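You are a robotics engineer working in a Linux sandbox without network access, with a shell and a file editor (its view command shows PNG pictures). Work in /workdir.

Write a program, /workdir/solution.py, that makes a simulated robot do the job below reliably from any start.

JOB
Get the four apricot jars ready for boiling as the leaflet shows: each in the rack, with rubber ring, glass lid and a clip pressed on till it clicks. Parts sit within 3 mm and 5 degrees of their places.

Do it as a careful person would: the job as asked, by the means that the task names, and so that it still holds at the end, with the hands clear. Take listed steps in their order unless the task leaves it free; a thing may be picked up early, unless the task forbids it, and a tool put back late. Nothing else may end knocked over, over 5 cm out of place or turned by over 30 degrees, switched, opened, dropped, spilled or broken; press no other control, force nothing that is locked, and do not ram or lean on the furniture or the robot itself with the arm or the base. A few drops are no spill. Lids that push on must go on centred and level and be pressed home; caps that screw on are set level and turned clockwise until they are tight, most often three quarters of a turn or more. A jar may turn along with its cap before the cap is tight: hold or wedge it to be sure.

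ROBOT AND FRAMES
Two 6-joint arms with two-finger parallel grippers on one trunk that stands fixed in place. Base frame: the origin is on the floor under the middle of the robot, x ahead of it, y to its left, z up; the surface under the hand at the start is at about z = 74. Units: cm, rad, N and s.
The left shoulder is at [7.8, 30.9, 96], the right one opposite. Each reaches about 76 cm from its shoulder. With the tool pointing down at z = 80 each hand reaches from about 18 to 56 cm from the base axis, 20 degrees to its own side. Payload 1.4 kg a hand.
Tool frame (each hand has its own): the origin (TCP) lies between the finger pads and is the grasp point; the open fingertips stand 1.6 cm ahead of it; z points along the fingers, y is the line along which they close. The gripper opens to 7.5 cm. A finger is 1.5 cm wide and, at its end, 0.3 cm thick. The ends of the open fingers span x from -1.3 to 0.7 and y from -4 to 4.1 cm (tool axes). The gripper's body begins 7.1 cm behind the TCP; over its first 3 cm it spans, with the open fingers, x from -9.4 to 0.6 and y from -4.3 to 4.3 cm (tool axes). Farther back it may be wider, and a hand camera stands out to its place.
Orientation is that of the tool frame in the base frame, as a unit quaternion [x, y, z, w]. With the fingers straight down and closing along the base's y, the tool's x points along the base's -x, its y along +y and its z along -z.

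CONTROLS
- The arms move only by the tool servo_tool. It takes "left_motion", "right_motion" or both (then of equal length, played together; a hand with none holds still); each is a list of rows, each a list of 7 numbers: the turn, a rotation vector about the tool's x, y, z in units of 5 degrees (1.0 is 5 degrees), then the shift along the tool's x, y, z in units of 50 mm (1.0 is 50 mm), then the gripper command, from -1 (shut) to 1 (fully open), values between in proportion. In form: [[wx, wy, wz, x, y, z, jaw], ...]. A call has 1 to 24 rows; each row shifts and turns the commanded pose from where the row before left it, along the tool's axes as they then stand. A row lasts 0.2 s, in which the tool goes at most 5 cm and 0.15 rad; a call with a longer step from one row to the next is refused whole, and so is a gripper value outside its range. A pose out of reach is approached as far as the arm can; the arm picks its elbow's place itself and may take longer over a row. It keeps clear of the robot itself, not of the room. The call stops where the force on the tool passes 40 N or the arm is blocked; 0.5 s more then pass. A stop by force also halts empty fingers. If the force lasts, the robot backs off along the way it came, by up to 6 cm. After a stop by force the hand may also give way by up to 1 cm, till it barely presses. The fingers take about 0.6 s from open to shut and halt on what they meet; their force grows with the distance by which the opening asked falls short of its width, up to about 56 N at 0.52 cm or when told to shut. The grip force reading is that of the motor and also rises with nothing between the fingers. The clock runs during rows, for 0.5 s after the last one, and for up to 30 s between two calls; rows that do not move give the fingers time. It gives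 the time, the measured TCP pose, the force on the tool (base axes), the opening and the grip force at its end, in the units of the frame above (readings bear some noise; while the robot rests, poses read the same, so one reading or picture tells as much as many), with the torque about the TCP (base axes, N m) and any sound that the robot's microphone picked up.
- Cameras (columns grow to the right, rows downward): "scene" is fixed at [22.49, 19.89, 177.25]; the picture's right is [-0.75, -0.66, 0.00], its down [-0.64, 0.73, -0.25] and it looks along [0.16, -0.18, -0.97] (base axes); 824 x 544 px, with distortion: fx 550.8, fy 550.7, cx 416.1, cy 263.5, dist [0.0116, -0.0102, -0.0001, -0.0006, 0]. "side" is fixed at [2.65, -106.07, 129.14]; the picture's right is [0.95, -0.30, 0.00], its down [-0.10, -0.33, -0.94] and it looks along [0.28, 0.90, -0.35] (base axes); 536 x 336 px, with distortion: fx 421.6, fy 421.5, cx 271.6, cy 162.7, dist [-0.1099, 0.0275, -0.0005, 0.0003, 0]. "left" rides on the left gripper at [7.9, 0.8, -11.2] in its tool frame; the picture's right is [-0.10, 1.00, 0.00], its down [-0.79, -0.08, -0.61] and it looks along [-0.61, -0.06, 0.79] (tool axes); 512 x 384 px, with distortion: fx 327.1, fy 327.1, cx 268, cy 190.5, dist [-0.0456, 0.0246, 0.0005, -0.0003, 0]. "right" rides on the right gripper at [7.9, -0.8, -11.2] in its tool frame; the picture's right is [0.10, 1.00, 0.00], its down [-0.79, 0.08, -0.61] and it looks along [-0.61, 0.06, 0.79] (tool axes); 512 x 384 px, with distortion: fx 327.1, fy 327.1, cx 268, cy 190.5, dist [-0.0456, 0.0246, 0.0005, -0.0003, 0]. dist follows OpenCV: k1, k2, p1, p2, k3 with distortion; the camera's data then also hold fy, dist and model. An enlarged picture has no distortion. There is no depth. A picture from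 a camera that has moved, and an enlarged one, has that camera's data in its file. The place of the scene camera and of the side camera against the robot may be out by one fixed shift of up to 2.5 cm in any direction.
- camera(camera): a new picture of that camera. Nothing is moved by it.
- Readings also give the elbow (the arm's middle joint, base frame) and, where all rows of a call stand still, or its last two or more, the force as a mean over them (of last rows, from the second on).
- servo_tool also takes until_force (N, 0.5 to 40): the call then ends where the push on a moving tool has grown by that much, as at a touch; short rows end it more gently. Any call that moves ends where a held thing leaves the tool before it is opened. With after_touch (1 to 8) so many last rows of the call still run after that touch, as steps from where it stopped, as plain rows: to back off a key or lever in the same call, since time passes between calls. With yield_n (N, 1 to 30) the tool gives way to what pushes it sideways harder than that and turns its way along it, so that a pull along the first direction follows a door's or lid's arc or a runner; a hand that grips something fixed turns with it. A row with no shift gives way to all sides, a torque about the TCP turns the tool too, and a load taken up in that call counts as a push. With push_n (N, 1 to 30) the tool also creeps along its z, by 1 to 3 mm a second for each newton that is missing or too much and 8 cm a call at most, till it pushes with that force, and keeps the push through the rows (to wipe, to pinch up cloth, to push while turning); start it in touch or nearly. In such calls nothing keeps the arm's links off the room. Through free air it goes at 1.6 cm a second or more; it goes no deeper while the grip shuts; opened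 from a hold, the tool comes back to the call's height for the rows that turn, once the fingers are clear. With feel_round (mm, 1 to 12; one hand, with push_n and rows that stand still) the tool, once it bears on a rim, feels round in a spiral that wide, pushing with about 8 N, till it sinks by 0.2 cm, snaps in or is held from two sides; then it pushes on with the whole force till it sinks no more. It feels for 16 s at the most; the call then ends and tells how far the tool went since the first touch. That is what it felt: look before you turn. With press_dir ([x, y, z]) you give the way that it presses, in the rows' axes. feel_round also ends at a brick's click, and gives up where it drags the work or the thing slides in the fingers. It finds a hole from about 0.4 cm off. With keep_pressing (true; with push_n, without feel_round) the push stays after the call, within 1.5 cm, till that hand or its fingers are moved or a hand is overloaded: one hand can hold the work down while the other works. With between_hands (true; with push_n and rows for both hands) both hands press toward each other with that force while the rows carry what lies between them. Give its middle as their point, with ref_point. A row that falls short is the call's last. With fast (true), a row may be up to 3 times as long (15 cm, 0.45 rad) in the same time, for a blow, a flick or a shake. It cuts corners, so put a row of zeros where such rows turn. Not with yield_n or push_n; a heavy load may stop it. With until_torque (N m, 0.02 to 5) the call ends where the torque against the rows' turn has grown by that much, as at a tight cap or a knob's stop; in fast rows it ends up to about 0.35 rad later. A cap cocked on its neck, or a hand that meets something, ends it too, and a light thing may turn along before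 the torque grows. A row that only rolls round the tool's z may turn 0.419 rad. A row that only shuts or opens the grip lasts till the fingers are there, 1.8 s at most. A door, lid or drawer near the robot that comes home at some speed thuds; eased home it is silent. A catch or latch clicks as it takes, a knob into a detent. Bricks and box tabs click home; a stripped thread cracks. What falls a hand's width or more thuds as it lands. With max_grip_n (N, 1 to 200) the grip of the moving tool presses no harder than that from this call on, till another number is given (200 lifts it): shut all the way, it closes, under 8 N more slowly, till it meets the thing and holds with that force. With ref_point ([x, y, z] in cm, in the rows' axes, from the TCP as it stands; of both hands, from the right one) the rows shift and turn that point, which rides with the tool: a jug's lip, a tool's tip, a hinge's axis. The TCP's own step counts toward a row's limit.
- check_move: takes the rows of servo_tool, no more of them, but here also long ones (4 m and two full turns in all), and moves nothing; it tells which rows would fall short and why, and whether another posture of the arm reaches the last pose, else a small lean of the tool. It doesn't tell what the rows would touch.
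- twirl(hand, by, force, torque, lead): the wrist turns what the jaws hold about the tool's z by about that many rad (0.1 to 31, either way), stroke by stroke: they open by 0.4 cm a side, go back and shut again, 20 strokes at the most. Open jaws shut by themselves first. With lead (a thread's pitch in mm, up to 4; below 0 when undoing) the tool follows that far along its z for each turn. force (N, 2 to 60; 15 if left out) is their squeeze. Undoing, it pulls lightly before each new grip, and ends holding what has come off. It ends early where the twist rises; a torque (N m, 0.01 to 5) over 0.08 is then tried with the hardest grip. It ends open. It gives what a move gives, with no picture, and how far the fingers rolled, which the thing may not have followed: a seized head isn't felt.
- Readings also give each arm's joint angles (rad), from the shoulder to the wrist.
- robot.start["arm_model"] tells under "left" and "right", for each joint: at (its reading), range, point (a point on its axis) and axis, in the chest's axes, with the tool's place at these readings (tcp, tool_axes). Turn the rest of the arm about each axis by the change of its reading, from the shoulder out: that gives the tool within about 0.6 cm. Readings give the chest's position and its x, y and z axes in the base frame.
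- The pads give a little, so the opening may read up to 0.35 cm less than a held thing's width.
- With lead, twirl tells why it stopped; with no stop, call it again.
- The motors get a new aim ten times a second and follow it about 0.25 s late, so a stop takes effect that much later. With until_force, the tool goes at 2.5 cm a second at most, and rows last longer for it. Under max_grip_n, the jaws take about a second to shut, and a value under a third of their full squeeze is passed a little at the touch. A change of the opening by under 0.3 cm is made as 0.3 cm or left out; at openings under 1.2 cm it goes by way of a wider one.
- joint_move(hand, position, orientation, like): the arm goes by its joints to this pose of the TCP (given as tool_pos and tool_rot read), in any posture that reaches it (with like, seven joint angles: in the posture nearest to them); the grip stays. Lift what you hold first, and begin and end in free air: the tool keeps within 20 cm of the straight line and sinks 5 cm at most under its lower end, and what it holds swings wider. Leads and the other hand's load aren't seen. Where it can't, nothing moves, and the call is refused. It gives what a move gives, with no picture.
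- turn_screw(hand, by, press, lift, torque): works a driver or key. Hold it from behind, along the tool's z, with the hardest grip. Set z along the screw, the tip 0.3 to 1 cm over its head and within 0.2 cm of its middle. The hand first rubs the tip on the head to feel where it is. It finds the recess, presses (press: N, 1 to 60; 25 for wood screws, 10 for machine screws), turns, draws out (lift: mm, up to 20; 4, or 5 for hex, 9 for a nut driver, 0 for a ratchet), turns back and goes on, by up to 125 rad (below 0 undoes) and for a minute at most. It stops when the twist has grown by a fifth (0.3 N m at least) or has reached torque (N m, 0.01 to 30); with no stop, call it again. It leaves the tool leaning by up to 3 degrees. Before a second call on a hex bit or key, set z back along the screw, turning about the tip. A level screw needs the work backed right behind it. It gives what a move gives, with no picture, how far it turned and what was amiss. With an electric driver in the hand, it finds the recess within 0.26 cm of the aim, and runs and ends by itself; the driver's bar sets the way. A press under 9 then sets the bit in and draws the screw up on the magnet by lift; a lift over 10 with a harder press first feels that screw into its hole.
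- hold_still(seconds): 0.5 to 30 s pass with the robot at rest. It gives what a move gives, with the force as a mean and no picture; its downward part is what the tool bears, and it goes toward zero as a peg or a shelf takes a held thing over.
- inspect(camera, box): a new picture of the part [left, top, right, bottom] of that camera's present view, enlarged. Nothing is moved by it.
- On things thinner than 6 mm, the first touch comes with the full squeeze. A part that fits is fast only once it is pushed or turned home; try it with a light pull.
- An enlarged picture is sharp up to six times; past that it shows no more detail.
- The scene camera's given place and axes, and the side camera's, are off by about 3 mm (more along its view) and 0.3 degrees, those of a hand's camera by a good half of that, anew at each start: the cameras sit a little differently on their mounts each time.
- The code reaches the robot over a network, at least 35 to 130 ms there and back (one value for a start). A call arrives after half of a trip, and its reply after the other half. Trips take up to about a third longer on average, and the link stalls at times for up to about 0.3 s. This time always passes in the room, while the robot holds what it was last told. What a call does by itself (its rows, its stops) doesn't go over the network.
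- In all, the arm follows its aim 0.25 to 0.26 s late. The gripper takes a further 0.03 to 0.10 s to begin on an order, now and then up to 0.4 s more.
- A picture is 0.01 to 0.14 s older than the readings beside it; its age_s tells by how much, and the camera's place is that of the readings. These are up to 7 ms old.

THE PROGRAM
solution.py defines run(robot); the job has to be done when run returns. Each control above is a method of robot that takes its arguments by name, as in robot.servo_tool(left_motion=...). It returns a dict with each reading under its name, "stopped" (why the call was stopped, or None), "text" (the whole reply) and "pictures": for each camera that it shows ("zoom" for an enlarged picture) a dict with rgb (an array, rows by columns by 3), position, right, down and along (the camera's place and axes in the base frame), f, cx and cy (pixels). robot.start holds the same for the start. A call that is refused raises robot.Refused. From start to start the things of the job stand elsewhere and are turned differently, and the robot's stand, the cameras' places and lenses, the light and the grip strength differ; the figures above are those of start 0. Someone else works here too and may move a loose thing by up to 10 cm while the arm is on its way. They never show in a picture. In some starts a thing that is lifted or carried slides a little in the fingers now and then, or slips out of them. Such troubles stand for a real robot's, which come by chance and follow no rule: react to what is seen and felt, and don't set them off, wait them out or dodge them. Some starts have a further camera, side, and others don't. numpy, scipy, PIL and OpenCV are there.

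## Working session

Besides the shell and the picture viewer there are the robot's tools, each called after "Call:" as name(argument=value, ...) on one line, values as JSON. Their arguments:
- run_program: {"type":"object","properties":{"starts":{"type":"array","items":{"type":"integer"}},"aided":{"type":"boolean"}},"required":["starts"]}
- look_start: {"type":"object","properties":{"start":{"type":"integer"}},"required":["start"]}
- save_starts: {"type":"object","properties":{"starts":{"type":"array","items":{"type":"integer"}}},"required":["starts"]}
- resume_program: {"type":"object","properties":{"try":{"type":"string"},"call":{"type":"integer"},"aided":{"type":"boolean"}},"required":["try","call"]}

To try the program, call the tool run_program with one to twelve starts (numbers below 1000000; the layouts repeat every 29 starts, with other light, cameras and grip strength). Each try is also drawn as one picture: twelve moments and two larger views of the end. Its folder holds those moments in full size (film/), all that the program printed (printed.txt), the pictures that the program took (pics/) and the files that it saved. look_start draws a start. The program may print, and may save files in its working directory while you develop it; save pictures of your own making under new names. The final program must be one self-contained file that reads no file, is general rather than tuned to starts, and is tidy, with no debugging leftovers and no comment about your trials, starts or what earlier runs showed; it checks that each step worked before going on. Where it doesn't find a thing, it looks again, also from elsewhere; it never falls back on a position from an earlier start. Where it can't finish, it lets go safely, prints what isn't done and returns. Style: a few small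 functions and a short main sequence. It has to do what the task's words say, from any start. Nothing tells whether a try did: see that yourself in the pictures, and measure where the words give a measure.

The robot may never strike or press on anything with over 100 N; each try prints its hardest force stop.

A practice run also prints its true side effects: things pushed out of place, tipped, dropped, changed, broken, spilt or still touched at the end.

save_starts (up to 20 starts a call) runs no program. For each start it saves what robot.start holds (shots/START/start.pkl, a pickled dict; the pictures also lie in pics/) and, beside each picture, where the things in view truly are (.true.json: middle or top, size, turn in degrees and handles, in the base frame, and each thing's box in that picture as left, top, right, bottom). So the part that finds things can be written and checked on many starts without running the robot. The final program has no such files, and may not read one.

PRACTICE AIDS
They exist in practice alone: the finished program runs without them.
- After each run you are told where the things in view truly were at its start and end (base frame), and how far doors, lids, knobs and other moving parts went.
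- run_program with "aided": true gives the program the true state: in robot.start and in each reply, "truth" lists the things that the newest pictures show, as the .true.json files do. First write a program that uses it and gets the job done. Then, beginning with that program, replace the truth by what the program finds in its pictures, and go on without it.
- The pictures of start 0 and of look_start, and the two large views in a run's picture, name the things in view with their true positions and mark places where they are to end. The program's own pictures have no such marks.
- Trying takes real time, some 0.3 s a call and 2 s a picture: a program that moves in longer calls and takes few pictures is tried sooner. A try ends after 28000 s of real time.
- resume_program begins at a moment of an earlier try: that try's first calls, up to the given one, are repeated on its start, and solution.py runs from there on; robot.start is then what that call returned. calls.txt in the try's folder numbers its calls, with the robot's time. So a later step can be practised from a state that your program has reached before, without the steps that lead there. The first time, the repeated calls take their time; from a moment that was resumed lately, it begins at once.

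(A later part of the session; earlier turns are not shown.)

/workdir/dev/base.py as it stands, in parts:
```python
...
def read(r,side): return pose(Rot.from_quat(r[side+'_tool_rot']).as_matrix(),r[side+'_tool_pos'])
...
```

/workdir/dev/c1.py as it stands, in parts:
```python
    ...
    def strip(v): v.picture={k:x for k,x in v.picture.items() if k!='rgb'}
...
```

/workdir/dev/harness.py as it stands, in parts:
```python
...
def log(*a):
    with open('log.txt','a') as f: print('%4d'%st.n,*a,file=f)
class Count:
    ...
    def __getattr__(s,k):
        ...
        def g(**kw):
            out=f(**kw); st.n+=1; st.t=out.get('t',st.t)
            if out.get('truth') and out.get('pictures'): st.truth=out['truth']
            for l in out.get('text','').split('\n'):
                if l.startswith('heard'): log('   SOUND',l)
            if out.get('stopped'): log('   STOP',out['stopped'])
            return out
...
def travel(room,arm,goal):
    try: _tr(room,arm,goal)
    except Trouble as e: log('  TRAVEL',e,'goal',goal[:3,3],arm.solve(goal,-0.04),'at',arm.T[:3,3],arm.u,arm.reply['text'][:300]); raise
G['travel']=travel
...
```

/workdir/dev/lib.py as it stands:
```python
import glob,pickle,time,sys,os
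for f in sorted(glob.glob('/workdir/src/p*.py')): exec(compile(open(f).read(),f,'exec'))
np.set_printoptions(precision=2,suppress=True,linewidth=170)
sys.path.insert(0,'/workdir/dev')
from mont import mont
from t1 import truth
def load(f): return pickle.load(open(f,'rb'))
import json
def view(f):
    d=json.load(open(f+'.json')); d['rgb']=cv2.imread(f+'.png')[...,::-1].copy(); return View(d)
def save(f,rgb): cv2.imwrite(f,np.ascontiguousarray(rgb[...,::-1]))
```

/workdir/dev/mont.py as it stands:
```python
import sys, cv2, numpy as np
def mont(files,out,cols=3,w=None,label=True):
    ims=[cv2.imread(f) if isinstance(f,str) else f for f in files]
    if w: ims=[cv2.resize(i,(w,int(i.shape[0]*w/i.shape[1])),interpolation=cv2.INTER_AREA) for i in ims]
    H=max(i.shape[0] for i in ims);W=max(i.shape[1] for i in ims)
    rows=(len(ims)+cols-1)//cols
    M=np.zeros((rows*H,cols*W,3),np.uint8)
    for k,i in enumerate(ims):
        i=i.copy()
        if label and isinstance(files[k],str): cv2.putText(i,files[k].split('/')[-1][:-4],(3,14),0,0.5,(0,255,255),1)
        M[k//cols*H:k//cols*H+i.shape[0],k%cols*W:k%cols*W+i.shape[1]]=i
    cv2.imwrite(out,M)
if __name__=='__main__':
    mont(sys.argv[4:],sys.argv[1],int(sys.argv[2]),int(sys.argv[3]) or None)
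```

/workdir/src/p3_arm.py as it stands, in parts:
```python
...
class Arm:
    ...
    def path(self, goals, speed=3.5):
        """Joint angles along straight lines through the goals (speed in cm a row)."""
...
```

```bash
cd /workdir; for s in 1 7 8; do echo == $s; grep -v "^  File\|^    [a-z~^]\|^     " runs/028_start$s/log.txt | cut -c1-330; done
```

```text
== 1
   7 rack [47.92 18.91 74.9 ] 92.3 [-0.28  0.71  0.  ]
  23 SURVEY [('jar', 4, 0), ('ring', 4, 0), ('lid', 4, 0), ('clip', 4, 0)]
  24 fingers left 0.79 [ 0.32 -0.11 -0.18]
  26   cal left [41. 22. 95.] [-0.33  0.74  0.12] [-1.1  -1.45 -0.29] fit [0.]
  27   TRAVEL the left hand was held up on its way goal [18.94 26.68 95.  ] [-0.28 -0.97  2.52  1.02  0.01 -0.01] at [24.11 25.5  95.47] [-0.26 -0.61  2.38  0.9   0.01  0.  ] t: 25.2
left_tool_pos: [24.47, 24.8, 95.37]
left_tool_rot: [0.129, 0.963, -0.038, 0.235]
left_contact_force: [0.7, -0.7, 0.7]
left_ft_torque: [0.02, -0.05, -0.03]
left_width: 7.49
left_grasp_force: 0.1
left_joint angles: [0.262, -0.614, 0.0, 2.379, 0.897, 1.557, -0.002]
left_elbow: [-6.8, 33.4, 117.
  28   TRAVEL the left hand was held up on its way goal [18.94 11.15 95.  ] [-1.2  -0.19  2.14  1.14 -0.58 -1.43] at [23.53  9.65 94.86] [-1.   -0.02  1.97  1.1  -0.46 -1.19] t: 28.0
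left_tool_pos: [23.81, 9.29, 94.71]
left_tool_rot: [-0.101, 0.967, 0.066, 0.225]
left_contact_force: [-1.0, 2.5, -0.8]
left_ft_torque: [-0.03, 0.03, -0.02]
left_width: 7.49
left_grasp_force: 0.0
left_joint angles: [1.002, -0.021, 0.0, 1.972, 1.098, 2.037, 1.187]
left_elbow: [6.8, 28.79, 122.
  29   TRAVEL the left hand was held up on its way goal [26.7  40.13 95.  ] [ 0.66 -0.2   2.14  1.14  0.61  1.43] at [31.23 37.84 94.3 ] [ 0.44 -0.02  2.    1.09  0.52  1.17] t: 31.8
left_tool_pos: [31.83, 36.89, 94.32]
left_tool_rot: [0.354, 0.898, -0.153, 0.21]
left_contact_force: [-2.0, -2.2, -1.4]
left_ft_torque: [0.06, -0.01, 0.09]
left_width: 7.49
left_grasp_force: 0.0
left_joint angles: [-0.442, -0.023, 0.0, 1.998, 1.093, 1.047, -1.173]
left_elbow: [7.3, 30.6, 122
  30   TRAVEL the left hand was held up on its way goal [33.92 18.91 88.  ] [-0.47 -0.09  2.38  0.32 -0.24 -0.39] at [37.3  16.85 86.43] [-0.46  0.16  2.16  0.4  -0.19 -0.39] t: 35.2
left_tool_pos: [37.55, 16.23, 86.17]
left_tool_rot: [0.013, 0.973, 0.0, 0.229]
left_contact_force: [-0.9, 1.2, 0.2]
left_ft_torque: [-0.03, 0.01, -0.05]
left_width: 7.49
left_grasp_force: 0.0
left_joint angles: [0.456, 0.161, 0.0, 2.161, 0.398, 1.763, 0.387]
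left_elbow: [11.6, 27.3, 122.11]

  32   cal left [29. -3. 87.] [ 0.05  0.07 -0.38] [ 0.14 -0.47 -0.06] fit [1.1 1.1]
  34   TRAVEL the left hand was held up on its way goal [40.15 47.89 88.  ] [0.39 0.5  1.59 1.08 0.12 1.7 ] at [43.18 45.96 86.41] [0.3  0.71 1.32 1.25 0.08 1.61] t: 46.2
left_tool_pos: [43.98, 44.81, 86.43]
left_tool_rot: [0.606, 0.791, -0.08, -0.007]
left_contact_force: [-4.6, -1.7, -1.3]
left_ft_torque: [0.02, -0.01, 0.03]
left_width: 7.49
left_grasp_force: 0.0
left_joint angles: [-0.298, 0.71, 0.0, 1.319, 1.251, 1.489, -1.611]
left_elbow: [24.39, 35.6, 11
  35   TRAVEL the left hand was held up on its way goal [28.86 29.91 95.  ] [-0.08 -0.05  1.99  1.14  0.06  0.45] at [33.11 27.88 93.85] [-0.14  0.24  1.73  1.23  0.04  0.39] t: 49.6
left_tool_pos: [33.51, 27.08, 93.76]
left_tool_rot: [0.265, 0.963, -0.022, -0.028]
left_contact_force: [4.1, 0.5, -0.1]
left_ft_torque: [-0.03, -0.02, -0.05]
left_width: 7.49
left_grasp_force: 0.0
left_joint angles: [0.145, 0.239, 0.0, 1.735, 1.227, 1.532, -0.394]
left_elbow: [14.2, 28.8, 12
  36   TRAVEL the left hand was held up on its way goal [34.39 15.29 95.  ] [-0.51  0.12  1.82  0.98 -0.22 -0.74] at [38.54 13.6  93.2 ] [-0.48  0.39  1.54  1.09 -0.18 -0.7 ] t: 53.2
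left_tool_pos: [38.72, 12.97, 93.06]
left_tool_rot: [-0.115, 0.987, 0.038, 0.104]
left_contact_force: [-4.2, 2.8, -1.3]
left_ft_torque: [-0.04, -0.02, -0.02]
left_width: 7.49
left_grasp_force: 0.1
left_joint angles: [0.485, 0.389, 0.0, 1.536, 1.087, 1.751, 0.707]
left_elbow: [16.59, 24.39, 1
  37   TRAVEL the left hand was held up on its way goal [46.1  12.15 88.  ] [-0.36  0.74  1.2   1.24 -0.07 -1.67] at [49.5  11.28 85.98] [-0.35  1.08  0.65  1.52 -0.05 -1.57] t: 56.8
left_tool_pos: [49.77, 10.31, 86.37]
left_tool_rot: [-0.569, 0.82, 0.058, -0.009]
left_contact_force: [-4.6, 2.4, 0.4]
left_ft_torque: [0.03, -0.03, -0.04]
left_width: 7.49
left_grasp_force: 0.1
left_joint angles: [0.349, 1.082, 0.0, 0.648, 1.518, 1.623, 1.564]
left_elbow: [29.8, 21.3, 108.4
  39   TRAVEL the left hand was held up on its way goal [49.73 25.67 88.  ] [-0.17  0.73  1.2   1.23  0.12  1.67] at [43.8  10.47 85.29] [-0.44  0.85  1.11  1.17  0.02 -0.36] t: 62.1
left_tool_pos: [44.09, 9.8, 85.54]
left_tool_rot: [0.04, 0.999, -0.013, 0.002]
left_contact_force: [5.5, -2.2, -0.7]
left_ft_torque: [0.02, -0.01, 0.05]
left_width: 7.49
left_grasp_force: 0.1
left_joint angles: [0.443, 0.853, 0.0, 1.108, 1.166, 1.548, 0.363]
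left_elbow: [25.81, 20.59, 113.4]
  41   TRAVEL the left hand was held up on its way goal [ 15.  62. 100.] [ 1.26  0.07  1.69  1.07  0.   -0.04] at [28.34 29.86 92.58] [ 0.   -0.02  2.06  1.26 -0.18 -1.65] t: 67.8
left_tool_pos: [28.62, 28.67, 92.42]
left_tool_rot: [0.728, -0.676, -0.116, -0.012]
left_contact_force: [2.4, -1.0, 0.2]
left_ft_torque: [-0.02, -0.01, -0.01]
left_width: 7.49
left_grasp_force: 0.1
left_joint angles: [-0.003, -0.019, 0.0, 2.058, 1.26, 1.745, 1.656]
left_elbow: [7.49, 30.01, 
  41 Traceback (most recent call last):
lib.Trouble: the left hand was held up on its way

  41 END t 68 cpu 7 wall 65
== 7
   7 rack [50.21 16.5  74.9 ] 89.8 [-1.19 -0.6   0.  ]
  23 SURVEY [('jar', 4, 0), ('ring', 4, 0), ('lid', 4, 0), ('clip', 4, 0)]
  24 fingers left 0.83 [ 0.17 -0.    0.02]
  26   cal left [42. 18. 95.] [-1.1  -0.08 -0.06] [-2.83  3.01  0.56] fit [0.1]
  28   cal left [24. 24. 95.] [-0.06  0.14 -0.26] [0.17 0.17 0.38] fit [0.7 0.6]
  30   cal left [32. 37. 95.] [ 0.06 -0.3   0.04] [ 0.54 -0.23 -0.02] fit [0.7 0.6 0.4]
  32   cal left [23.  9. 94.] [-0.1  -0.09 -0.31] [-0.06  0.17  0.17] fit [1.1 0.8 2.1 3. ]
  34   cal left [39. 20. 87.] [ 0.16 -0.05  0.08] [-0.01  0.26  0.06] fit [1.3 0.5 1.8 3.5 2. ]
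  36   cal left [36.  1. 87.] [ 0.14  0.06 -0.29] [ 0.22  0.01 -0.21] fit [1.8 0.4 2.3 3.7 2.8 3.3]
  39   cal left [48. 29. 87.] [ 0.1  -0.04  0.19] [ 0.    0.38 -0.04] fit [1.1 0.3 3.1 4.  2.  4.3 3.7]
  42 fingers right 0.76 [0.19 0.23 0.03]
  45   cal right [39.  6. 95.] [-1.25 -0.57 -0.13] [ 0.4  -0.61  0.4 ] fit [0.1]
  47   cal right [35. -9. 88.] [-0.25  0.16  0.24] [-0.02 -0.16 -0.47] fit [0.5 0.5]
  49   cal right [21.  9. 95.] [-0.11 -0.01 -0.22] [-0.06  0.45 -0.37] fit [1.  0.7 0.8]
  51   cal right [ 50. -13.  88.] [0.09 0.05 0.31] [ 0.39 -0.37  0.14] fit [2.  1.9 2.  2.9]
  53   cal right [40.  7. 88.] [ 0.02 -0.03  0.  ] [-0.18 -0.03 -0.11] fit [1.9 1.9 1.7 3.  1.2]
  55 PLAN jar 0 left [40.5 38.1 79.3] tilt 1 yaw 15 lean 21 r9.8 to [55.2 11.5 74.9] yaw -15 lean 20 t 83 cpu 8
  57   TRAVEL the left hand was held up on its way goal [40.42 38.11 87.21] [0.27 0.15 2.12 0.35 0.05 0.  ] at [42.41 36.23 85.79] [ 0.19  0.28  2.    0.41  0.01 -0.02] t: 88.5
left_tool_pos: [43.74, 37.07, 86.45]
left_tool_rot: [-0.099, 0.969, 0.016, 0.225]
left_contact_force: [-2.7, -0.9, 0.3]
left_ft_torque: [0.05, 0.05, 0.07]
left_width: 7.5
left_grasp_force: 0.1
left_joint angles: [-0.19, 0.279, 0.0, 2.0, 0.407, 1.562, 0.016]
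left_elbow: [15.1, 31.81, 121.4]
r
  57 TROUBLE/PRINT the left hand was held up on its way
  60   TRAVEL the left hand was held up on its way goal [ 15.  62. 100.] [1.33 0.11 1.62 1.01 0.05 0.01] at [ 17.9   60.94 101.23] [ 1.2   0.09  1.59  1.03 -0.05 -0.11] t: 95.2
left_tool_pos: [18.37, 63.12, 101.86]
left_tool_rot: [-0.599, 0.771, 0.131, 0.169]
left_contact_force: [-0.9, -2.3, -1.5]
left_ft_torque: [0.05, 0.05, -0.02]
left_width: 7.5
left_grasp_force: 0.1
left_joint angles: [-1.204, 0.089, 0.0, 1.593, 1.031, 1.618, 0.106]
left_elbow: [7.59, 33.99, 12
  60 TROUBLE/PRINT the left hand was held up on its way
  62 rack [50.2  16.51 74.9 ] 89.8 [-1.19 -0.6   0.  ]
  78 SURVEY [('jar', 4, 0), ('ring', 4, 0), ('lid', 4, 0), ('clip', 4, 0)]
  78 PLAN jar 0 left [48.3 38.1 79.2] tilt 1 yaw 30 lean 21 r10.0 to [55.2 11.5 74.9] yaw -15 lean 20 t 95 cpu 15
  80   TRAVEL the left hand was held up on its way goal [48.25 38.11 87.13] [ 0.21  0.44  1.73  0.48 -0.06 -0.3 ] at [50.66 36.5  85.47] [ 0.16  0.58  1.56  0.57 -0.08 -0.3 ] t: 108.2
left_tool_pos: [51.98, 37.4, 86.07]
left_tool_rot: [-0.231, 0.949, 0.024, 0.215]
left_contact_force: [-3.2, 0.3, -0.2]
left_ft_torque: [0.0, 0.05, 0.02]
left_width: 7.5
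left_grasp_force: 0.1
left_joint angles: [-0.159, 0.583, 0.0, 1.564, 0.565, 1.651, 0.3]
left_elbow: [22.31, 32.59, 118.0]

  80 TROUBLE/PRINT the left hand was held up on its way
  83   TRAVEL the left hand was held up on its way goal [ 15.  62. 100.] [1.33 0.11 1.62 1.01 0.05 0.02] at [ 17.71  61.03 101.28] [ 1.21  0.09  1.59  1.03 -0.04 -0.06] t: 115.5
left_tool_pos: [18.15, 63.22, 101.91]
left_tool_rot: [-0.584, 0.783, 0.132, 0.169]
left_contact_force: [-0.7, -3.5, -1.5]
left_ft_torque: [0.01, 0.01, 0.05]
left_width: 7.5
left_grasp_force: 0.0
left_joint angles: [-1.21, 0.087, 0.0, 1.593, 1.03, 1.611, 0.065]
left_elbow: [7.49, 34.02, 122.
  83 TROUBLE/PRINT the left hand was held up on its way
  83 END t 116 cpu 15 wall 126
  83 END t 116 cpu 15 wall 126
== 8
   7 rack [50.82 13.21 74.9 ] 90.6 [-0.98  0.71  0.  ]
  23 SURVEY [('jar', 4, 0), ('ring', 4, 0), ('lid', 4, 0), ('clip', 4, 0)]
  24 fingers left 0.83 [ 0.11 -0.03 -0.37]
  26   cal left [36. 17. 95.] [-1.17 -0.16  0.19] [ 2.47 -5.21 -0.47] fit [0.2]
  28   cal left [25. 28. 96.] [-0.23 -0.16  0.65] [-0.47 -0.48  0.93] fit [0.9 0.8]
  30   cal left [21. 13. 95.] [-0.27 -0.04 -0.18] [-0.5   0.88  0.45] fit [1.5 1.  0.6]
  32   cal left [36. 39. 95.] [-0.12  0.08  0.07] [-0.14  0.14 -0.05] fit [1.6 1.6 0.8 1.1]
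  34   cal left [51. 28. 89.] [-0.16 -0.06 -0.19] [0.2  0.14 0.06] fit [2.3 1.7 1.3 1.4 1.5]
  36   cal left [37. 17. 88.] [-0.22  0.07 -0.02] [ 0.17  0.27 -0.12] fit [2.4 1.9 1.9 1.4 1.6 1.8]
  38   cal left [29. -8. 87.] [ 0.2   0.05 -0.25] [ 0.2  -0.68 -0.28] fit [2.8 3.1 1.9 2.7 2.3 1.7 3.6]
  41 fingers right 0.80 [ 0.13 -0.06 -0.08]
  44   cal right [40.  3. 95.] [-0.6  -0.3  -0.53] [ 0.53  2.9  -0.72] fit [0.]
  46   cal right [30. -8. 88.] [ 0.04  0.11 -0.13] [-0.41 -0.19 -0.4 ] fit [1.  0.9]
  48   cal right [22.  5. 95.] [-0.12  0.04 -0.26] [ 0.37 -0.02 -0.35] fit [1.4 1.  1.1]
  50   cal right [ 43. -16.  95.] [-0.05  0.04  0.5 ] [ 0.4  -0.51 -0.07] fit [1.7 1.8 4.2 4.2]
  52   cal right [41.  3. 88.] [-0.   -0.05  0.01] [-0.26  0.13 -0.06] fit [1.7 1.9 4.4 4.2 1.5]
  54 PLAN jar 0 left [31.7 35.5 79.3] tilt 1 yaw 1 lean 32 r9.4 to [55.9  8.3 74.9] yaw -29 lean 32 t 80 cpu 8
  57   see approach   jar  s0.44 d [-0.19  0.15  0.03] r1 tilt 0.5 err [-0.24  0.02 -0.08] T 0 
  66   lowered miss [ 0.02  0.06 -0.  ] [-0.7 -0.5 -0. ] F [-0.8, 1.1, -0.3]
  67   hold left 5.64 miss [0.1  0.05 0.05]
  71   load jar #0 s0.38 (0.38) w5.64 d [ 0.06 -0.02  0.18] r [-1. -0. -2.] tilt 0.2 err [ 0.28 -0.17  0.11] T 1
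  74   seat d [-0.04 -0.27 -0.02]
  82   lowered miss [-0.19  0.09 -0.25] [0.1 0.5 0. ] F [-0.5, 0.9, -1.0]
  85   see install    jar  s0.42 d [ 0.29 -0.01  0.24] r6 tilt 0.9 err [ 0.44 -0.12  0.22] T 0 
  85   DONE jar true off [-0.26 -0.16 -0.  ] tilt 0 yaw 
  85 PLAN jar 2 left [47.3 34.5 79.3] tilt 1 yaw -3 lean 21 r9.8 to [55.8 18.3 74.9] yaw -14 lean 20 t 126 cpu 9
  88   see approach   jar  s0.53 d [ 0.05 -0.01 -0.06] r3 tilt 0.6 err [-0.02 -0.04 -0.15] T 0 
  94   lowered miss [0.03 0.02 0.04] [-0.2 -0.6 -0. ] F [0.0, -0.2, -0.2]
  95   hold left 5.64 miss [0.02 0.02 0.02]
  99   load jar #0 s0.41 (0.41) w5.64 d [-0.04 -0.02  0.06] r [-0. -0. -1.] tilt 1.4 err [ 0.55 -0.11 -0.01] T 1
 102   seat d [ 0.29 -0.23 -0.02]
 113   lowered miss [-0.22  0.13 -0.29] [0.5 0.7 0. ] F [1.9, 0.3, -1.7]
 116   see install    jar  s0.40 d [ 0.26 -0.02  0.19] r2 tilt 0.9 err [ 0.63 -0.12  0.16] T 0 
 116   DONE jar true off [-0.14 -0.16 -0.  ] tilt 0 yaw 
 116 PLAN jar 1 left [39.5 35.  79.2] tilt 1 yaw -2 lean 21 r9.8 to [45.9  8.2 74.9] yaw -29 lean 20 t 173 cpu 11
 119   see approach   jar  s0.46 d [ 0.09 -0.   -0.06] r1 tilt 0.4 err [ 0.03 -0.01 -0.23] T 0 
 124   lowered miss [ 0.06  0.01 -0.03] [-0.2  0.3 -0. ] F [-0.1, -0.3, 0.2]
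 125   hold left 5.64 miss [ 0.05 -0.   -0.02]
 128   load jar #0 s0.43 (0.43) w5.64 d [ 0.08 -0.01  0.01] r [ 0. -0.  1.] tilt 2.5 err [ 0.24 -0.21 -0.03] T 2
 131   seat d [ 0.11 -0.22  0.08]
 141   lowered miss [-0.09  0.05 -0.08] [ 0.2  0.5 -0. ] F [-0.6, 1.3, -1.4]
 144   see install    jar  s0.42 d [ 0.2  -0.08 -0.05] r2 tilt 0.9 err [ 0.32 -0.22  0.03] T 0 
 144   DONE jar true off [-0.06 -0.04 -0.  ] tilt 0 yaw 
 144 PLAN jar 3 left [64.9 41.2 78.4] tilt 1 yaw 14 lean 44 r9.1 to [45.8 18.2 74.9] yaw -14 lean 43 t 209 cpu 12
 147   see approach   jar  s0.38 d [0.16 0.03 0.23] r7 tilt 1.0 err [ 0.13  0.27 -0.01] T 0 
 153   lowered miss [ 0.02 -0.   -0.08] [-4.5 -0.6  0. ] F [-0.3, -0.3, 0.9]
 154   hold left 5.64 miss [-0.13 -0.03 -0.24]
 157   load jar #0 s0.30 (0.30) w5.64 d [ 0.   -0.07  0.11] r [0. 0. 0.] tilt 0.8 err [ 0.18 -0.1  -0.2 ] T 1
 160   seat d [-0.11 -0.03 -0.14]
 168   lowered miss [-0.03  0.04 -0.08] [-0.1 -0.2  0. ] F [0.5, 0.3, 0.7]
 171   see install    jar  s0.22 d [0.03 0.06 0.03] r1 tilt 0.6 err [ 0.03 -0.04 -0.11] T 0 NONE
 171 TROUBLE/PRINT a jar does not sit right
 176 rack [50.82 13.21 74.9 ] 90.6 [-0.98  0.71  0.  ]
 177   id ring False s0.20 [55.45  8.28 82.59] tilt 9
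 178   id ring False s0.15 [44.66  8.93 83.14] tilt 12
 179   id ring False s0.17 [54.82 18.37 83.17] tilt 15
 184   id jar False s0.33 [38.56 43.95 79.76] tilt 15
 193 SURVEY [('jar', 1, 0), ('ring', 4, 0), ('lid', 4, 0), ('clip', 4, 0)]
 193 PLAN jar 3 left [39.2 43.4 79.8] tilt 10 yaw -4 lean 25 r9.7 to [45.8 18.2 74.9] yaw -29 lean 20 t 260 cpu 19
 196   see approach   jar  s0.45 d [7.81 0.05 0.81] r90 tilt 92.5 
 196 TROUBLE/PRINT no jar can be taken
 201 rack [50.82 13.21 74.9 ] 90.6 [-0.98  0.71  0.  ]
 202   id ring False s0.19 [55.46  8.28 82.57] tilt 9
 203   id ring False s0.15 [44.67  8.96 83.17] tilt 10
 204   id ring False s0.17 [53.96 18.5  83.17] tilt 11
 209   id jar False s0.20 [72.65  4.18 79.15] tilt 12
 210   id jar False s0.20 [72.57  4.22 79.18] tilt 12
 211   id jar False s0.19 [72.67  4.17 79.1 ] tilt 12
 220   id jar False s0.10 [ 67.9  -47.83  76.85] tilt 86
 221   id jar False s0.09 [ 73.86 -46.58  79.08] tilt 13
 222   id jar False s0.23 [30.24 35.23 77.71] tilt 85
 223   id jar False s0.10 [ 67.86 -47.8   76.88] tilt 87
 224   id jar False s0.10 [ 69.78 -46.45  76.88] tilt 87
 225   id jar False s0.16 [ 30.49 -16.12  77.67] tilt 85
 225 SURVEY [('jar', 0, 1), ('ring', 4, 0), ('lid', 4, 0), ('clip', 4, 0)]
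 228   id jar False s-0.00 [ 14.6  -46.71  79.15] tilt 13
 229   id jar False s-0.00 [ 14.6  -46.72  79.15] tilt 13
 232   id jar False s-0.00 [27.63 -9.2  79.15] tilt 13
 233   id jar False s-0.00 [27.57 -9.84 78.62] tilt 0
 237   id jar False s0.23 [24.24 -2.91 76.68] tilt 87
 238   id jar False s0.23 [22.08 -2.24 76.91] tilt 84
 243   id jar False s0.23 [41.87  4.37 79.2 ] tilt 9
 244   id jar True s0.36 [43.61  6.09 79.33] tilt 8 err [-2.18 -1.97 -0.18] 0
 245 PLAN jar 3 left [43.6  6.1 79.3] tilt 8 yaw -45 lean 19 r9.8 to [45.8 18.2 74.9] yaw -44 lean 20 t 338 cpu 40
 249   see approach   jar  s0.47 d [ 2.11  1.21 -0.01] r9 tilt 0.6 err [ 0.14 -0.23 -0.15] T 0 
 249 PLAN jar 3 left [46.   7.9 79.4] tilt 1 yaw -26 lean 21 r10.0 to [45.8 18.2 74.9] yaw -29 lean 20 t 346 cpu 40
 252   see approach   jar  s0.45 d [-0.04 -0.04  0.02] r0 tilt 0.5 err [ 0.11 -0.27 -0.12] T 0 
 258   lowered miss [ 0.01 -0.04 -0.1 ] [-1.4  0.6 -0. ] F [-0.2, 0.2, 0.4]
 259   hold left 5.62 miss [-0.01 -0.03 -0.1 ]
 262   load jar #0 s0.31 (0.31) w5.62 d [ 0.02 -0.05 -0.13] r [ 0.  3. -1.] tilt 0.5 err [ 0.14 -0.27 -0.16] T 0
 265   seat d [ 0.03 -0.13 -0.09]
 272    STOP stopped in row 15 (left hand): the arm was blocked; the commanded pose is now the measured one
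 272 TROUBLE/PRINT the left hand met something on its way down
 283 rack [50.81 13.21 74.9 ] 90.6 [-0.98  0.71  0.  ]
 284   id ring False s0.20 [55.46  8.28 82.56] tilt 10
 285   id ring False s0.17 [44.07  9.   83.25] tilt 13
 286   id ring False s0.17 [54.82 18.36 83.16] tilt 15
 299 SURVEY [('jar', 1, 0), ('ring', 4, 0), ('lid', 4, 0), ('clip', 4, 0)]
 299 PLAN jar 3 left [37.1 26.5 76.8] tilt 85 yaw 2 lean 31 r4.3 to [45.8 18.2 74.9] yaw -14 lean 60 t 397 cpu 47
 303   see approach   jar  s0.38 d [ 6.59  0.49 -0.21] r176 tilt 91.7 err [-1.75 -0.26 -0.77] T 89 
 303 PLAN jar 3 left [34.5 26.2 76. ] tilt 92 yaw 6 lean 6 r6.9 to [38.8 29.  76.9] yaw 80 lean 0 t 413 cpu 48
 306   see approach   jar  s0.30 d [ 0.37  0.12 -0.04] r2 tilt 91.0 err [-1.38 -0.14 -0.76] T 89 
 312 TROUBLE/PRINT the left hand met something on its way down
 312 END t 427 cpu 48 wall 531
 312 END t 427 cpu 48 wall 531
```

```bash
cd /workdir && python - <<'E'
def sub(f,a,b,n=1):
    s=open(f).read(); assert a in s,(f,a); open(f,'w').write(s.replace(a,b,n))
f='dev/harness.py'
sub(f,"""                if l.startswith('heard'): log('   SOUND',l)""","""                if l.startswith('heard'): log('   SOUND',l)
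                elif k=='servo_tool' and l.strip() and not l.startswith(('t:','left_','right_','chest')) and 'stopped in' not in l: log('   TEXT',l[:260])""")
sub(f,",arm.reply['text'][:300]); raise","); raise")
E
cat > solution.py <<'E'
import os; os.environ['OMP_NUM_THREADS']='1'; os.environ['OPENBLAS_NUM_THREADS']='1'
import sys; sys.path.insert(0,'/workdir/dev')
import harness
def run(robot): harness.run(robot,most=0,limit=lambda s:s[0]=='jar' and s[1]==0)
E
cd runs/028_start8; python ../../dev/mont.py ../../tmp/m.png 3 600 ov/0171* ov/0184* ov/0196* ov/0303* ov/0306* ov/0157*
```

```text
(no output)
```

Call:
run_program(starts=[1,7], aided=true)

```text
start 1: the program crashed; ended at 69 s after 41 calls; force stops 0; side effects: none; picture: runs/029_start1/film.png
truly, at the start (base frame, cm): boiling rack middle [48.2, 18.2, 76.4], turned -88.0 degrees; apricot jar middle [28.0, 39.1, 78.7], turned 109.0 degrees; rubber ring middle [33.8, 48.5, 75.9], turned -90.0 degrees; glass lid middle [31.2, 4.0, 75.1], turned 92.0 degrees; apricot jar middle [41.6, 38.7, 79.0], turned -90.0 degrees; rubber ring middle [41.6, 48.5, 75.9], turned -90.0 degrees; glass lid middle [41.5, -0.6, 75.4], turned -90.0 degrees; apricot jar middle [49.4, 38.7, 79.0], turned -90.0 degrees; rubber ring middle [49.4, 48.5, 75.9], turned -90.0 degrees; glass lid middle [49.3, -0.6, 75.4], turned -90.0 degrees; apricot jar middle [57.2, 38.7, 79.0], turned -90.0 degrees; rubber ring middle [57.2, 48.5, 75.9], turned -90.0 degrees; glass lid middle [58.6, -0.8, 75.4], turned -84.0 degrees; spring clip middle [38.7, -9.9, 75.6], turned -18.0 degrees; spring clip middle [40.9, -16.5, 75.3], turned 19.0 degrees; spring clip middle [63.0, -12.0, 75.3], turned 167.0 degrees
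truly, at the end (base frame, cm): boiling rack middle [48.2, 18.2, 76.4], turned -88.0 degrees; apricot jar middle [28.0, 39.1, 78.7], turned 109.0 degrees; rubber ring middle [33.8, 48.5, 75.9], turned -90.0 degrees; glass lid middle [31.2, 4.0, 75.1], turned 92.0 degrees; apricot jar middle [41.6, 38.7, 79.0], turned -90.0 degrees; rubber ring middle [41.6, 48.5, 75.9], turned -90.0 degrees; glass lid middle [41.5, -0.6, 75.4], turned -90.0 degrees; apricot jar middle [48.9, 39.2, 79.0], turned -78.0 degrees; rubber ring middle [49.4, 48.5, 75.9], turned -90.0 degrees; glass lid middle [49.3, -0.6, 75.4], turned -90.0 degrees; apricot jar middle [57.2, 38.7, 79.0], turned -90.0 degrees; rubber ring middle [57.2, 48.5, 75.9], turned -90.0 degrees; glass lid middle [58.6, -0.8, 75.4], turned -84.0 degrees; spring clip middle [38.7, -9.9, 75.6], turned -18.0 degrees; spring clip middle [40.9, -16.5, 75.3], turned 19.0 degrees; spring clip middle [63.0, -12.0, 75.3], turned 167.0 degrees
Traceback (most recent call last):
  File "solution.py", line 4, in run
    def run(robot): harness.run(robot,most=0,limit=lambda s:s[0]=='jar' and s[1]==0)
                    ~~~~~~~~~~~^^^^^^^^^^^^^^^^^^^^^^^^^^^^^^^^^^^^^^^^^^^^^^^^^^^^^
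  File "/workdir/dev/harness.py", line 113, in run
    try: G['run'](robot)
         ~~~~~~~~^^^^^^^
  File "/workdir/src/p9_main.py", line 22, in run
    prepare(room)
    ~~~~~~~^^^^^^
  File "/workdir/src/p9_main.py", line 16, in prepare
    calibrate(room, room.left, 7)
    ~~~~~~~~~^^^^^^^^^^^^^^^^^^^^
  File "/workdir/src/p8_skills.py", line 54, in calibrate
    park(room, arm)
    ~~~~^^^^^^^^^^^
  File "/workdir/src/p8_skills.py", line 7, in park
    travel(room, arm, PARK[arm.side])
    ~~~~~~^^^^^^^^^^^^^^^^^^^^^^^^^^^
  File "/workdir/dev/harness.py", line 62, in travel
    try: _tr(room,arm,goal)
         ~~~^^^^^^^^^^^^^^^
  File "/workdir/src/p7_plan.py", line 224, in travel
    raise Trouble("the %s hand was held up on its way" % arm.side)
lib.Trouble: the left hand was held up on its way

start 7: the program ran to its end; ended at 91 s after 57 calls; force stops 0; side effects: none; picture: runs/029_start7/film.png
truly, at the start (base frame, cm): boiling rack middle [51.4, 17.1, 76.4], turned -90.0 degrees; apricot jar middle [33.8, 38.7, 79.0], turned -90.0 degrees; rubber ring middle [33.8, 48.5, 75.9], turned -90.0 degrees; glass lid middle [33.8, -0.5, 75.4], turned -90.0 degrees; apricot jar middle [41.6, 38.7, 79.0], turned -90.0 degrees; rubber ring middle [41.6, 48.5, 75.9], turned -90.0 degrees; glass lid middle [41.6, -0.5, 75.4], turned -90.0 degrees; apricot jar middle [49.4, 38.7, 79.0], turned -90.0 degrees; rubber ring middle [49.4, 48.5, 75.9], turned -90.0 degrees; glass lid middle [49.4, -0.5, 75.4], turned -90.0 degrees; apricot jar middle [62.7, 40.1, 78.7], turned -15.0 degrees; rubber ring middle [57.2, 48.5, 75.9], turned -90.0 degrees; glass lid middle [58.3, -4.4, 75.4], turned 5.0 degrees; spring clip middle [40.2, -27.8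, 74.8], turned -8.0 degrees; spring clip middle [48.5, -9.1, 75.6], turned -2.0 degrees; spring clip middle [35.6, -20.3, 74.8], turned -70.0 degrees
truly, at the end (base frame, cm): boiling rack middle [51.4, 17.1, 76.4], turned -90.0 degrees; apricot jar middle [33.8, 38.7, 79.0], turned -90.0 degrees; rubber ring middle [33.8, 48.5, 75.9], turned -90.0 degrees; glass lid middle [33.8, -0.5, 75.4], turned -90.0 degrees; apricot jar middle [41.6, 38.7, 79.0], turned -90.0 degrees; rubber ring middle [41.6, 48.5, 75.9], turned -90.0 degrees; glass lid middle [41.6, -0.5, 75.4], turned -90.0 degrees; apricot jar middle [49.4, 38.7, 79.0], turned -90.0 degrees; rubber ring middle [49.4, 48.5, 75.9], turned -90.0 degrees; glass lid middle [49.4, -0.5, 75.4], turned -90.0 degrees; apricot jar middle [62.7, 40.1, 78.7], turned -15.0 degrees; rubber ring middle [57.2, 48.5, 75.9], turned -90.0 degrees; glass lid middle [58.3, -4.4, 75.4], turned 5.0 degrees; spring clip middle [40.2, -27.8, 74.8], turned -8.0 degrees; spring clip middle [48.5, -9.1, 75.6], turned -2.0 degrees; spring clip middle [35.6, -20.3, 74.8], turned -70.0 degrees
```

View /workdir/tmp/m.png

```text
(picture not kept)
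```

```bash
cd /workdir; for s in 1 7; do echo == $s; grep  "TEXT\|TRAVEL\|PLAN\|cal " runs/029_start$s/log.txt | cut -c1-300 | head -30; done
```

```text
== 1
   2    TEXT left joints allow a turn about the tool's z of: [2.094, -2.094]
   4    TEXT right joints allow a turn about the tool's z of: [2.094, -2.094]
  25    TEXT left joints allow a turn about the tool's z of: [2.094, -2.094]
  26   cal left [41. 22. 95.] [-0.31  0.74  0.06] [-1.12 -1.53 -0.38] fit [0.]
  27    TEXT left hand out of reach, approached as far as the arm can: row 7 (row 7: the arm would meet the robot's body; short by 0.6 cm and 0.0 rad)
  27    TEXT left joints allow a turn about the tool's z of: [2.094, -2.094]
  27   TRAVEL the left hand was held up on its way goal [18.94 26.68 95.  ] [-0.28 -0.97  2.52  1.02  0.01 -0.  ] at [24.1  25.5  95.58] [-0.26 -0.62  2.38  0.9   0.01 -0.  ]
  28    TEXT left joints allow a turn about the tool's z of: [3.491, -0.698]
  28   TRAVEL the left hand was held up on its way goal [18.94 11.15 95.  ] [-1.2  -0.19  2.13  1.15 -0.58 -1.43] at [23.53  9.73 94.84] [-0.99 -0.02  1.97  1.1  -0.46 -1.18]
  29    TEXT left joints allow a turn about the tool's z of: [0.698, -3.491]
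  29   TRAVEL the left hand was held up on its way goal [26.7  40.13 95.  ] [ 0.66 -0.2   2.14  1.15  0.61  1.43] at [31.2  37.89 94.28] [ 0.44 -0.02  2.    1.1   0.53  1.17]
  30    TEXT left joints allow a turn about the tool's z of: [2.618, -1.571]
  30   TRAVEL the left hand was held up on its way goal [33.92 18.91 88.  ] [-0.47 -0.09  2.38  0.33 -0.24 -0.39] at [37.21 17.04 86.39] [-0.45  0.15  2.16  0.4  -0.19 -0.38]
  31    TEXT left joints allow a turn about the tool's z of: [3.84, -0.349]
  32   cal left [29. -3. 87.] [ 0.02  0.09 -0.32] [ 0.14 -0.52  0.01] fit [0.9 0.9]
  33    TEXT left joints allow a turn about the tool's z of: [0.873, -3.316]
  34    TEXT left joints allow a turn about the tool's z of: [0.349, -3.84]
  34   TRAVEL the left hand was held up on its way goal [40.15 47.89 88.  ] [0.39 0.49 1.59 1.08 0.12 1.7 ] at [43.23 46.07 86.52] [0.3  0.71 1.31 1.26 0.08 1.61]
  35    TEXT left joints allow a turn about the tool's z of: [1.745, -2.618]
  35   TRAVEL the left hand was held up on its way goal [28.86 29.91 95.  ] [-0.08 -0.05  1.99  1.14  0.06  0.45] at [33.17 27.93 93.9 ] [-0.14  0.24  1.73  1.23  0.04  0.4 ]
  36    TEXT left joints allow a turn about the tool's z of: [2.967, -1.222]
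  36   TRAVEL the left hand was held up on its way goal [34.39 15.29 95.  ] [-0.51  0.12  1.81  0.99 -0.22 -0.74] at [38.58 13.58 93.22] [-0.48  0.39  1.53  1.09 -0.18 -0.71]
  37    TEXT left hand out of reach, approached as far as the arm can: row 14 (row 14: joint 4 at its end (1 is at the shoulder); short by 0.7 cm and 0.07 rad)
  37    TEXT left joints allow a turn about the tool's z of: [0.0, -0.524]
  37   TRAVEL the left hand was held up on its way goal [46.11 12.15 88.  ] [-0.36  0.74  1.2   1.24 -0.07 -1.67] at [49.11 11.49 86.35] [-0.35  1.07  0.66  1.52 -0.07 -1.51]
  38    TEXT left hand out of reach, approached as far as the arm can: row 1 (row 1: joint 4 at its end (1 is at the shoulder); short by 1.1 cm and 0.087 rad)
  38    TEXT left joints allow a turn about the tool's z of: [0.0, -0.524]
  39    TEXT left joints allow a turn about the tool's z of: [2.269, -1.745]
  39   TRAVEL the left hand was held up on its way goal [49.73 25.67 88.  ] [-0.17  0.73  1.2   1.23  0.12  1.67] at [42.92 11.26 85.8 ] [-0.44  0.79  1.2   1.13  0.04 -0.24]
  40    TEXT left hand out of reach, approached as far as the arm can: row 8 (row 8: joint 4 at its end (1 is at the shoulder); short by 0.5 cm and 0.052 rad)
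== 7
   2    TEXT left joints allow a turn about the tool's z of: [2.094, -2.094]
   4    TEXT right joints allow a turn about the tool's z of: [2.094, -2.094]
  25    TEXT left joints allow a turn about the tool's z of: [2.094, -2.094]
  26   cal left [42. 18. 95.] [-1.09 -0.07 -0.06] [-2.92  3.08  0.54] fit [0.1]
  27    TEXT left hand out of reach, approached as far as the arm can: row 8 (row 8: the arm would meet the robot's body; short by 1.0 cm and 0.017 rad)
  27    TEXT left joints allow a turn about the tool's z of: [2.443, -2.269]
  28   cal left [24. 24. 95.] [-0.06  0.13 -0.26] [0.21 0.06 0.33] fit [0.7 0.6]
  29    TEXT left joints allow a turn about the tool's z of: [0.698, -3.491]
  30   cal left [32. 37. 95.] [ 0.1  -0.25  0.06] [ 0.42 -0.33  0.03] fit [0.8 0.6 0.4]
  31    TEXT left joints allow a turn about the tool's z of: [3.491, -0.698]
  32   cal left [24.  9. 94.] [-0.12 -0.07 -0.31] [-0.12  0.11  0.17] fit [1.3 0.7 2.3 3.1]
  33    TEXT left joints allow a turn about the tool's z of: [2.094, -2.094]
  34   cal left [39. 20. 87.] [ 0.15 -0.05  0.07] [-0.03  0.18  0.11] fit [1.5 0.5 2.  3.6 1.8]
  35    TEXT left joints allow a turn about the tool's z of: [3.84, -0.349]
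  36   cal left [36.  1. 87.] [ 0.15  0.05 -0.27] [ 0.37 -0.01 -0.3 ] fit [1.9 0.8 2.7 3.7 2.6 3.6]
  37    TEXT left joints allow a turn about the tool's z of: [1.047, -3.142]
  38    TEXT left joints allow a turn about the tool's z of: [0.524, -3.665]
  39   cal left [48. 29. 87.] [ 0.06 -0.03  0.17] [0.13 0.41 0.02] fit [1.3 0.7 3.6 4.1 1.9 4.4 3.6]
  40    TEXT left joints allow a turn about the tool's z of: [1.92, -2.443]
  41    TEXT left joints allow a turn about the tool's z of: [2.269, -1.92]
  43    TEXT right joints allow a turn about the tool's z of: [1.92, -2.269]
  44    TEXT right joints allow a turn about the tool's z of: [2.094, -2.094]
  45   cal right [39.  6. 95.] [-1.19 -0.55 -0.09] [ 0.33 -0.72  0.37] fit [0.1]
  46    TEXT right joints allow a turn about the tool's z of: [2.618, -1.571]
  47   cal right [35. -9. 88.] [-0.35  0.08  0.19] [ 0.06  0.13 -0.31] fit [0.5 0.4]
  48    TEXT right joints allow a turn about the tool's z of: [1.047, -3.142]
  49   cal right [21.  9. 95.] [-0.12 -0.17 -0.26] [ 0.08  0.47 -0.36] fit [0.9 0.9 0.8]
  50    TEXT right joints allow a turn about the tool's z of: [3.491, -0.698]
  51   cal right [ 50. -13.  88.] [0.17 0.09 0.27] [ 0.32 -0.3   0.02] fit [1.8 1.4 1.6 2.3]
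  52    TEXT right joints allow a turn about the tool's z of: [2.094, -2.094]
```

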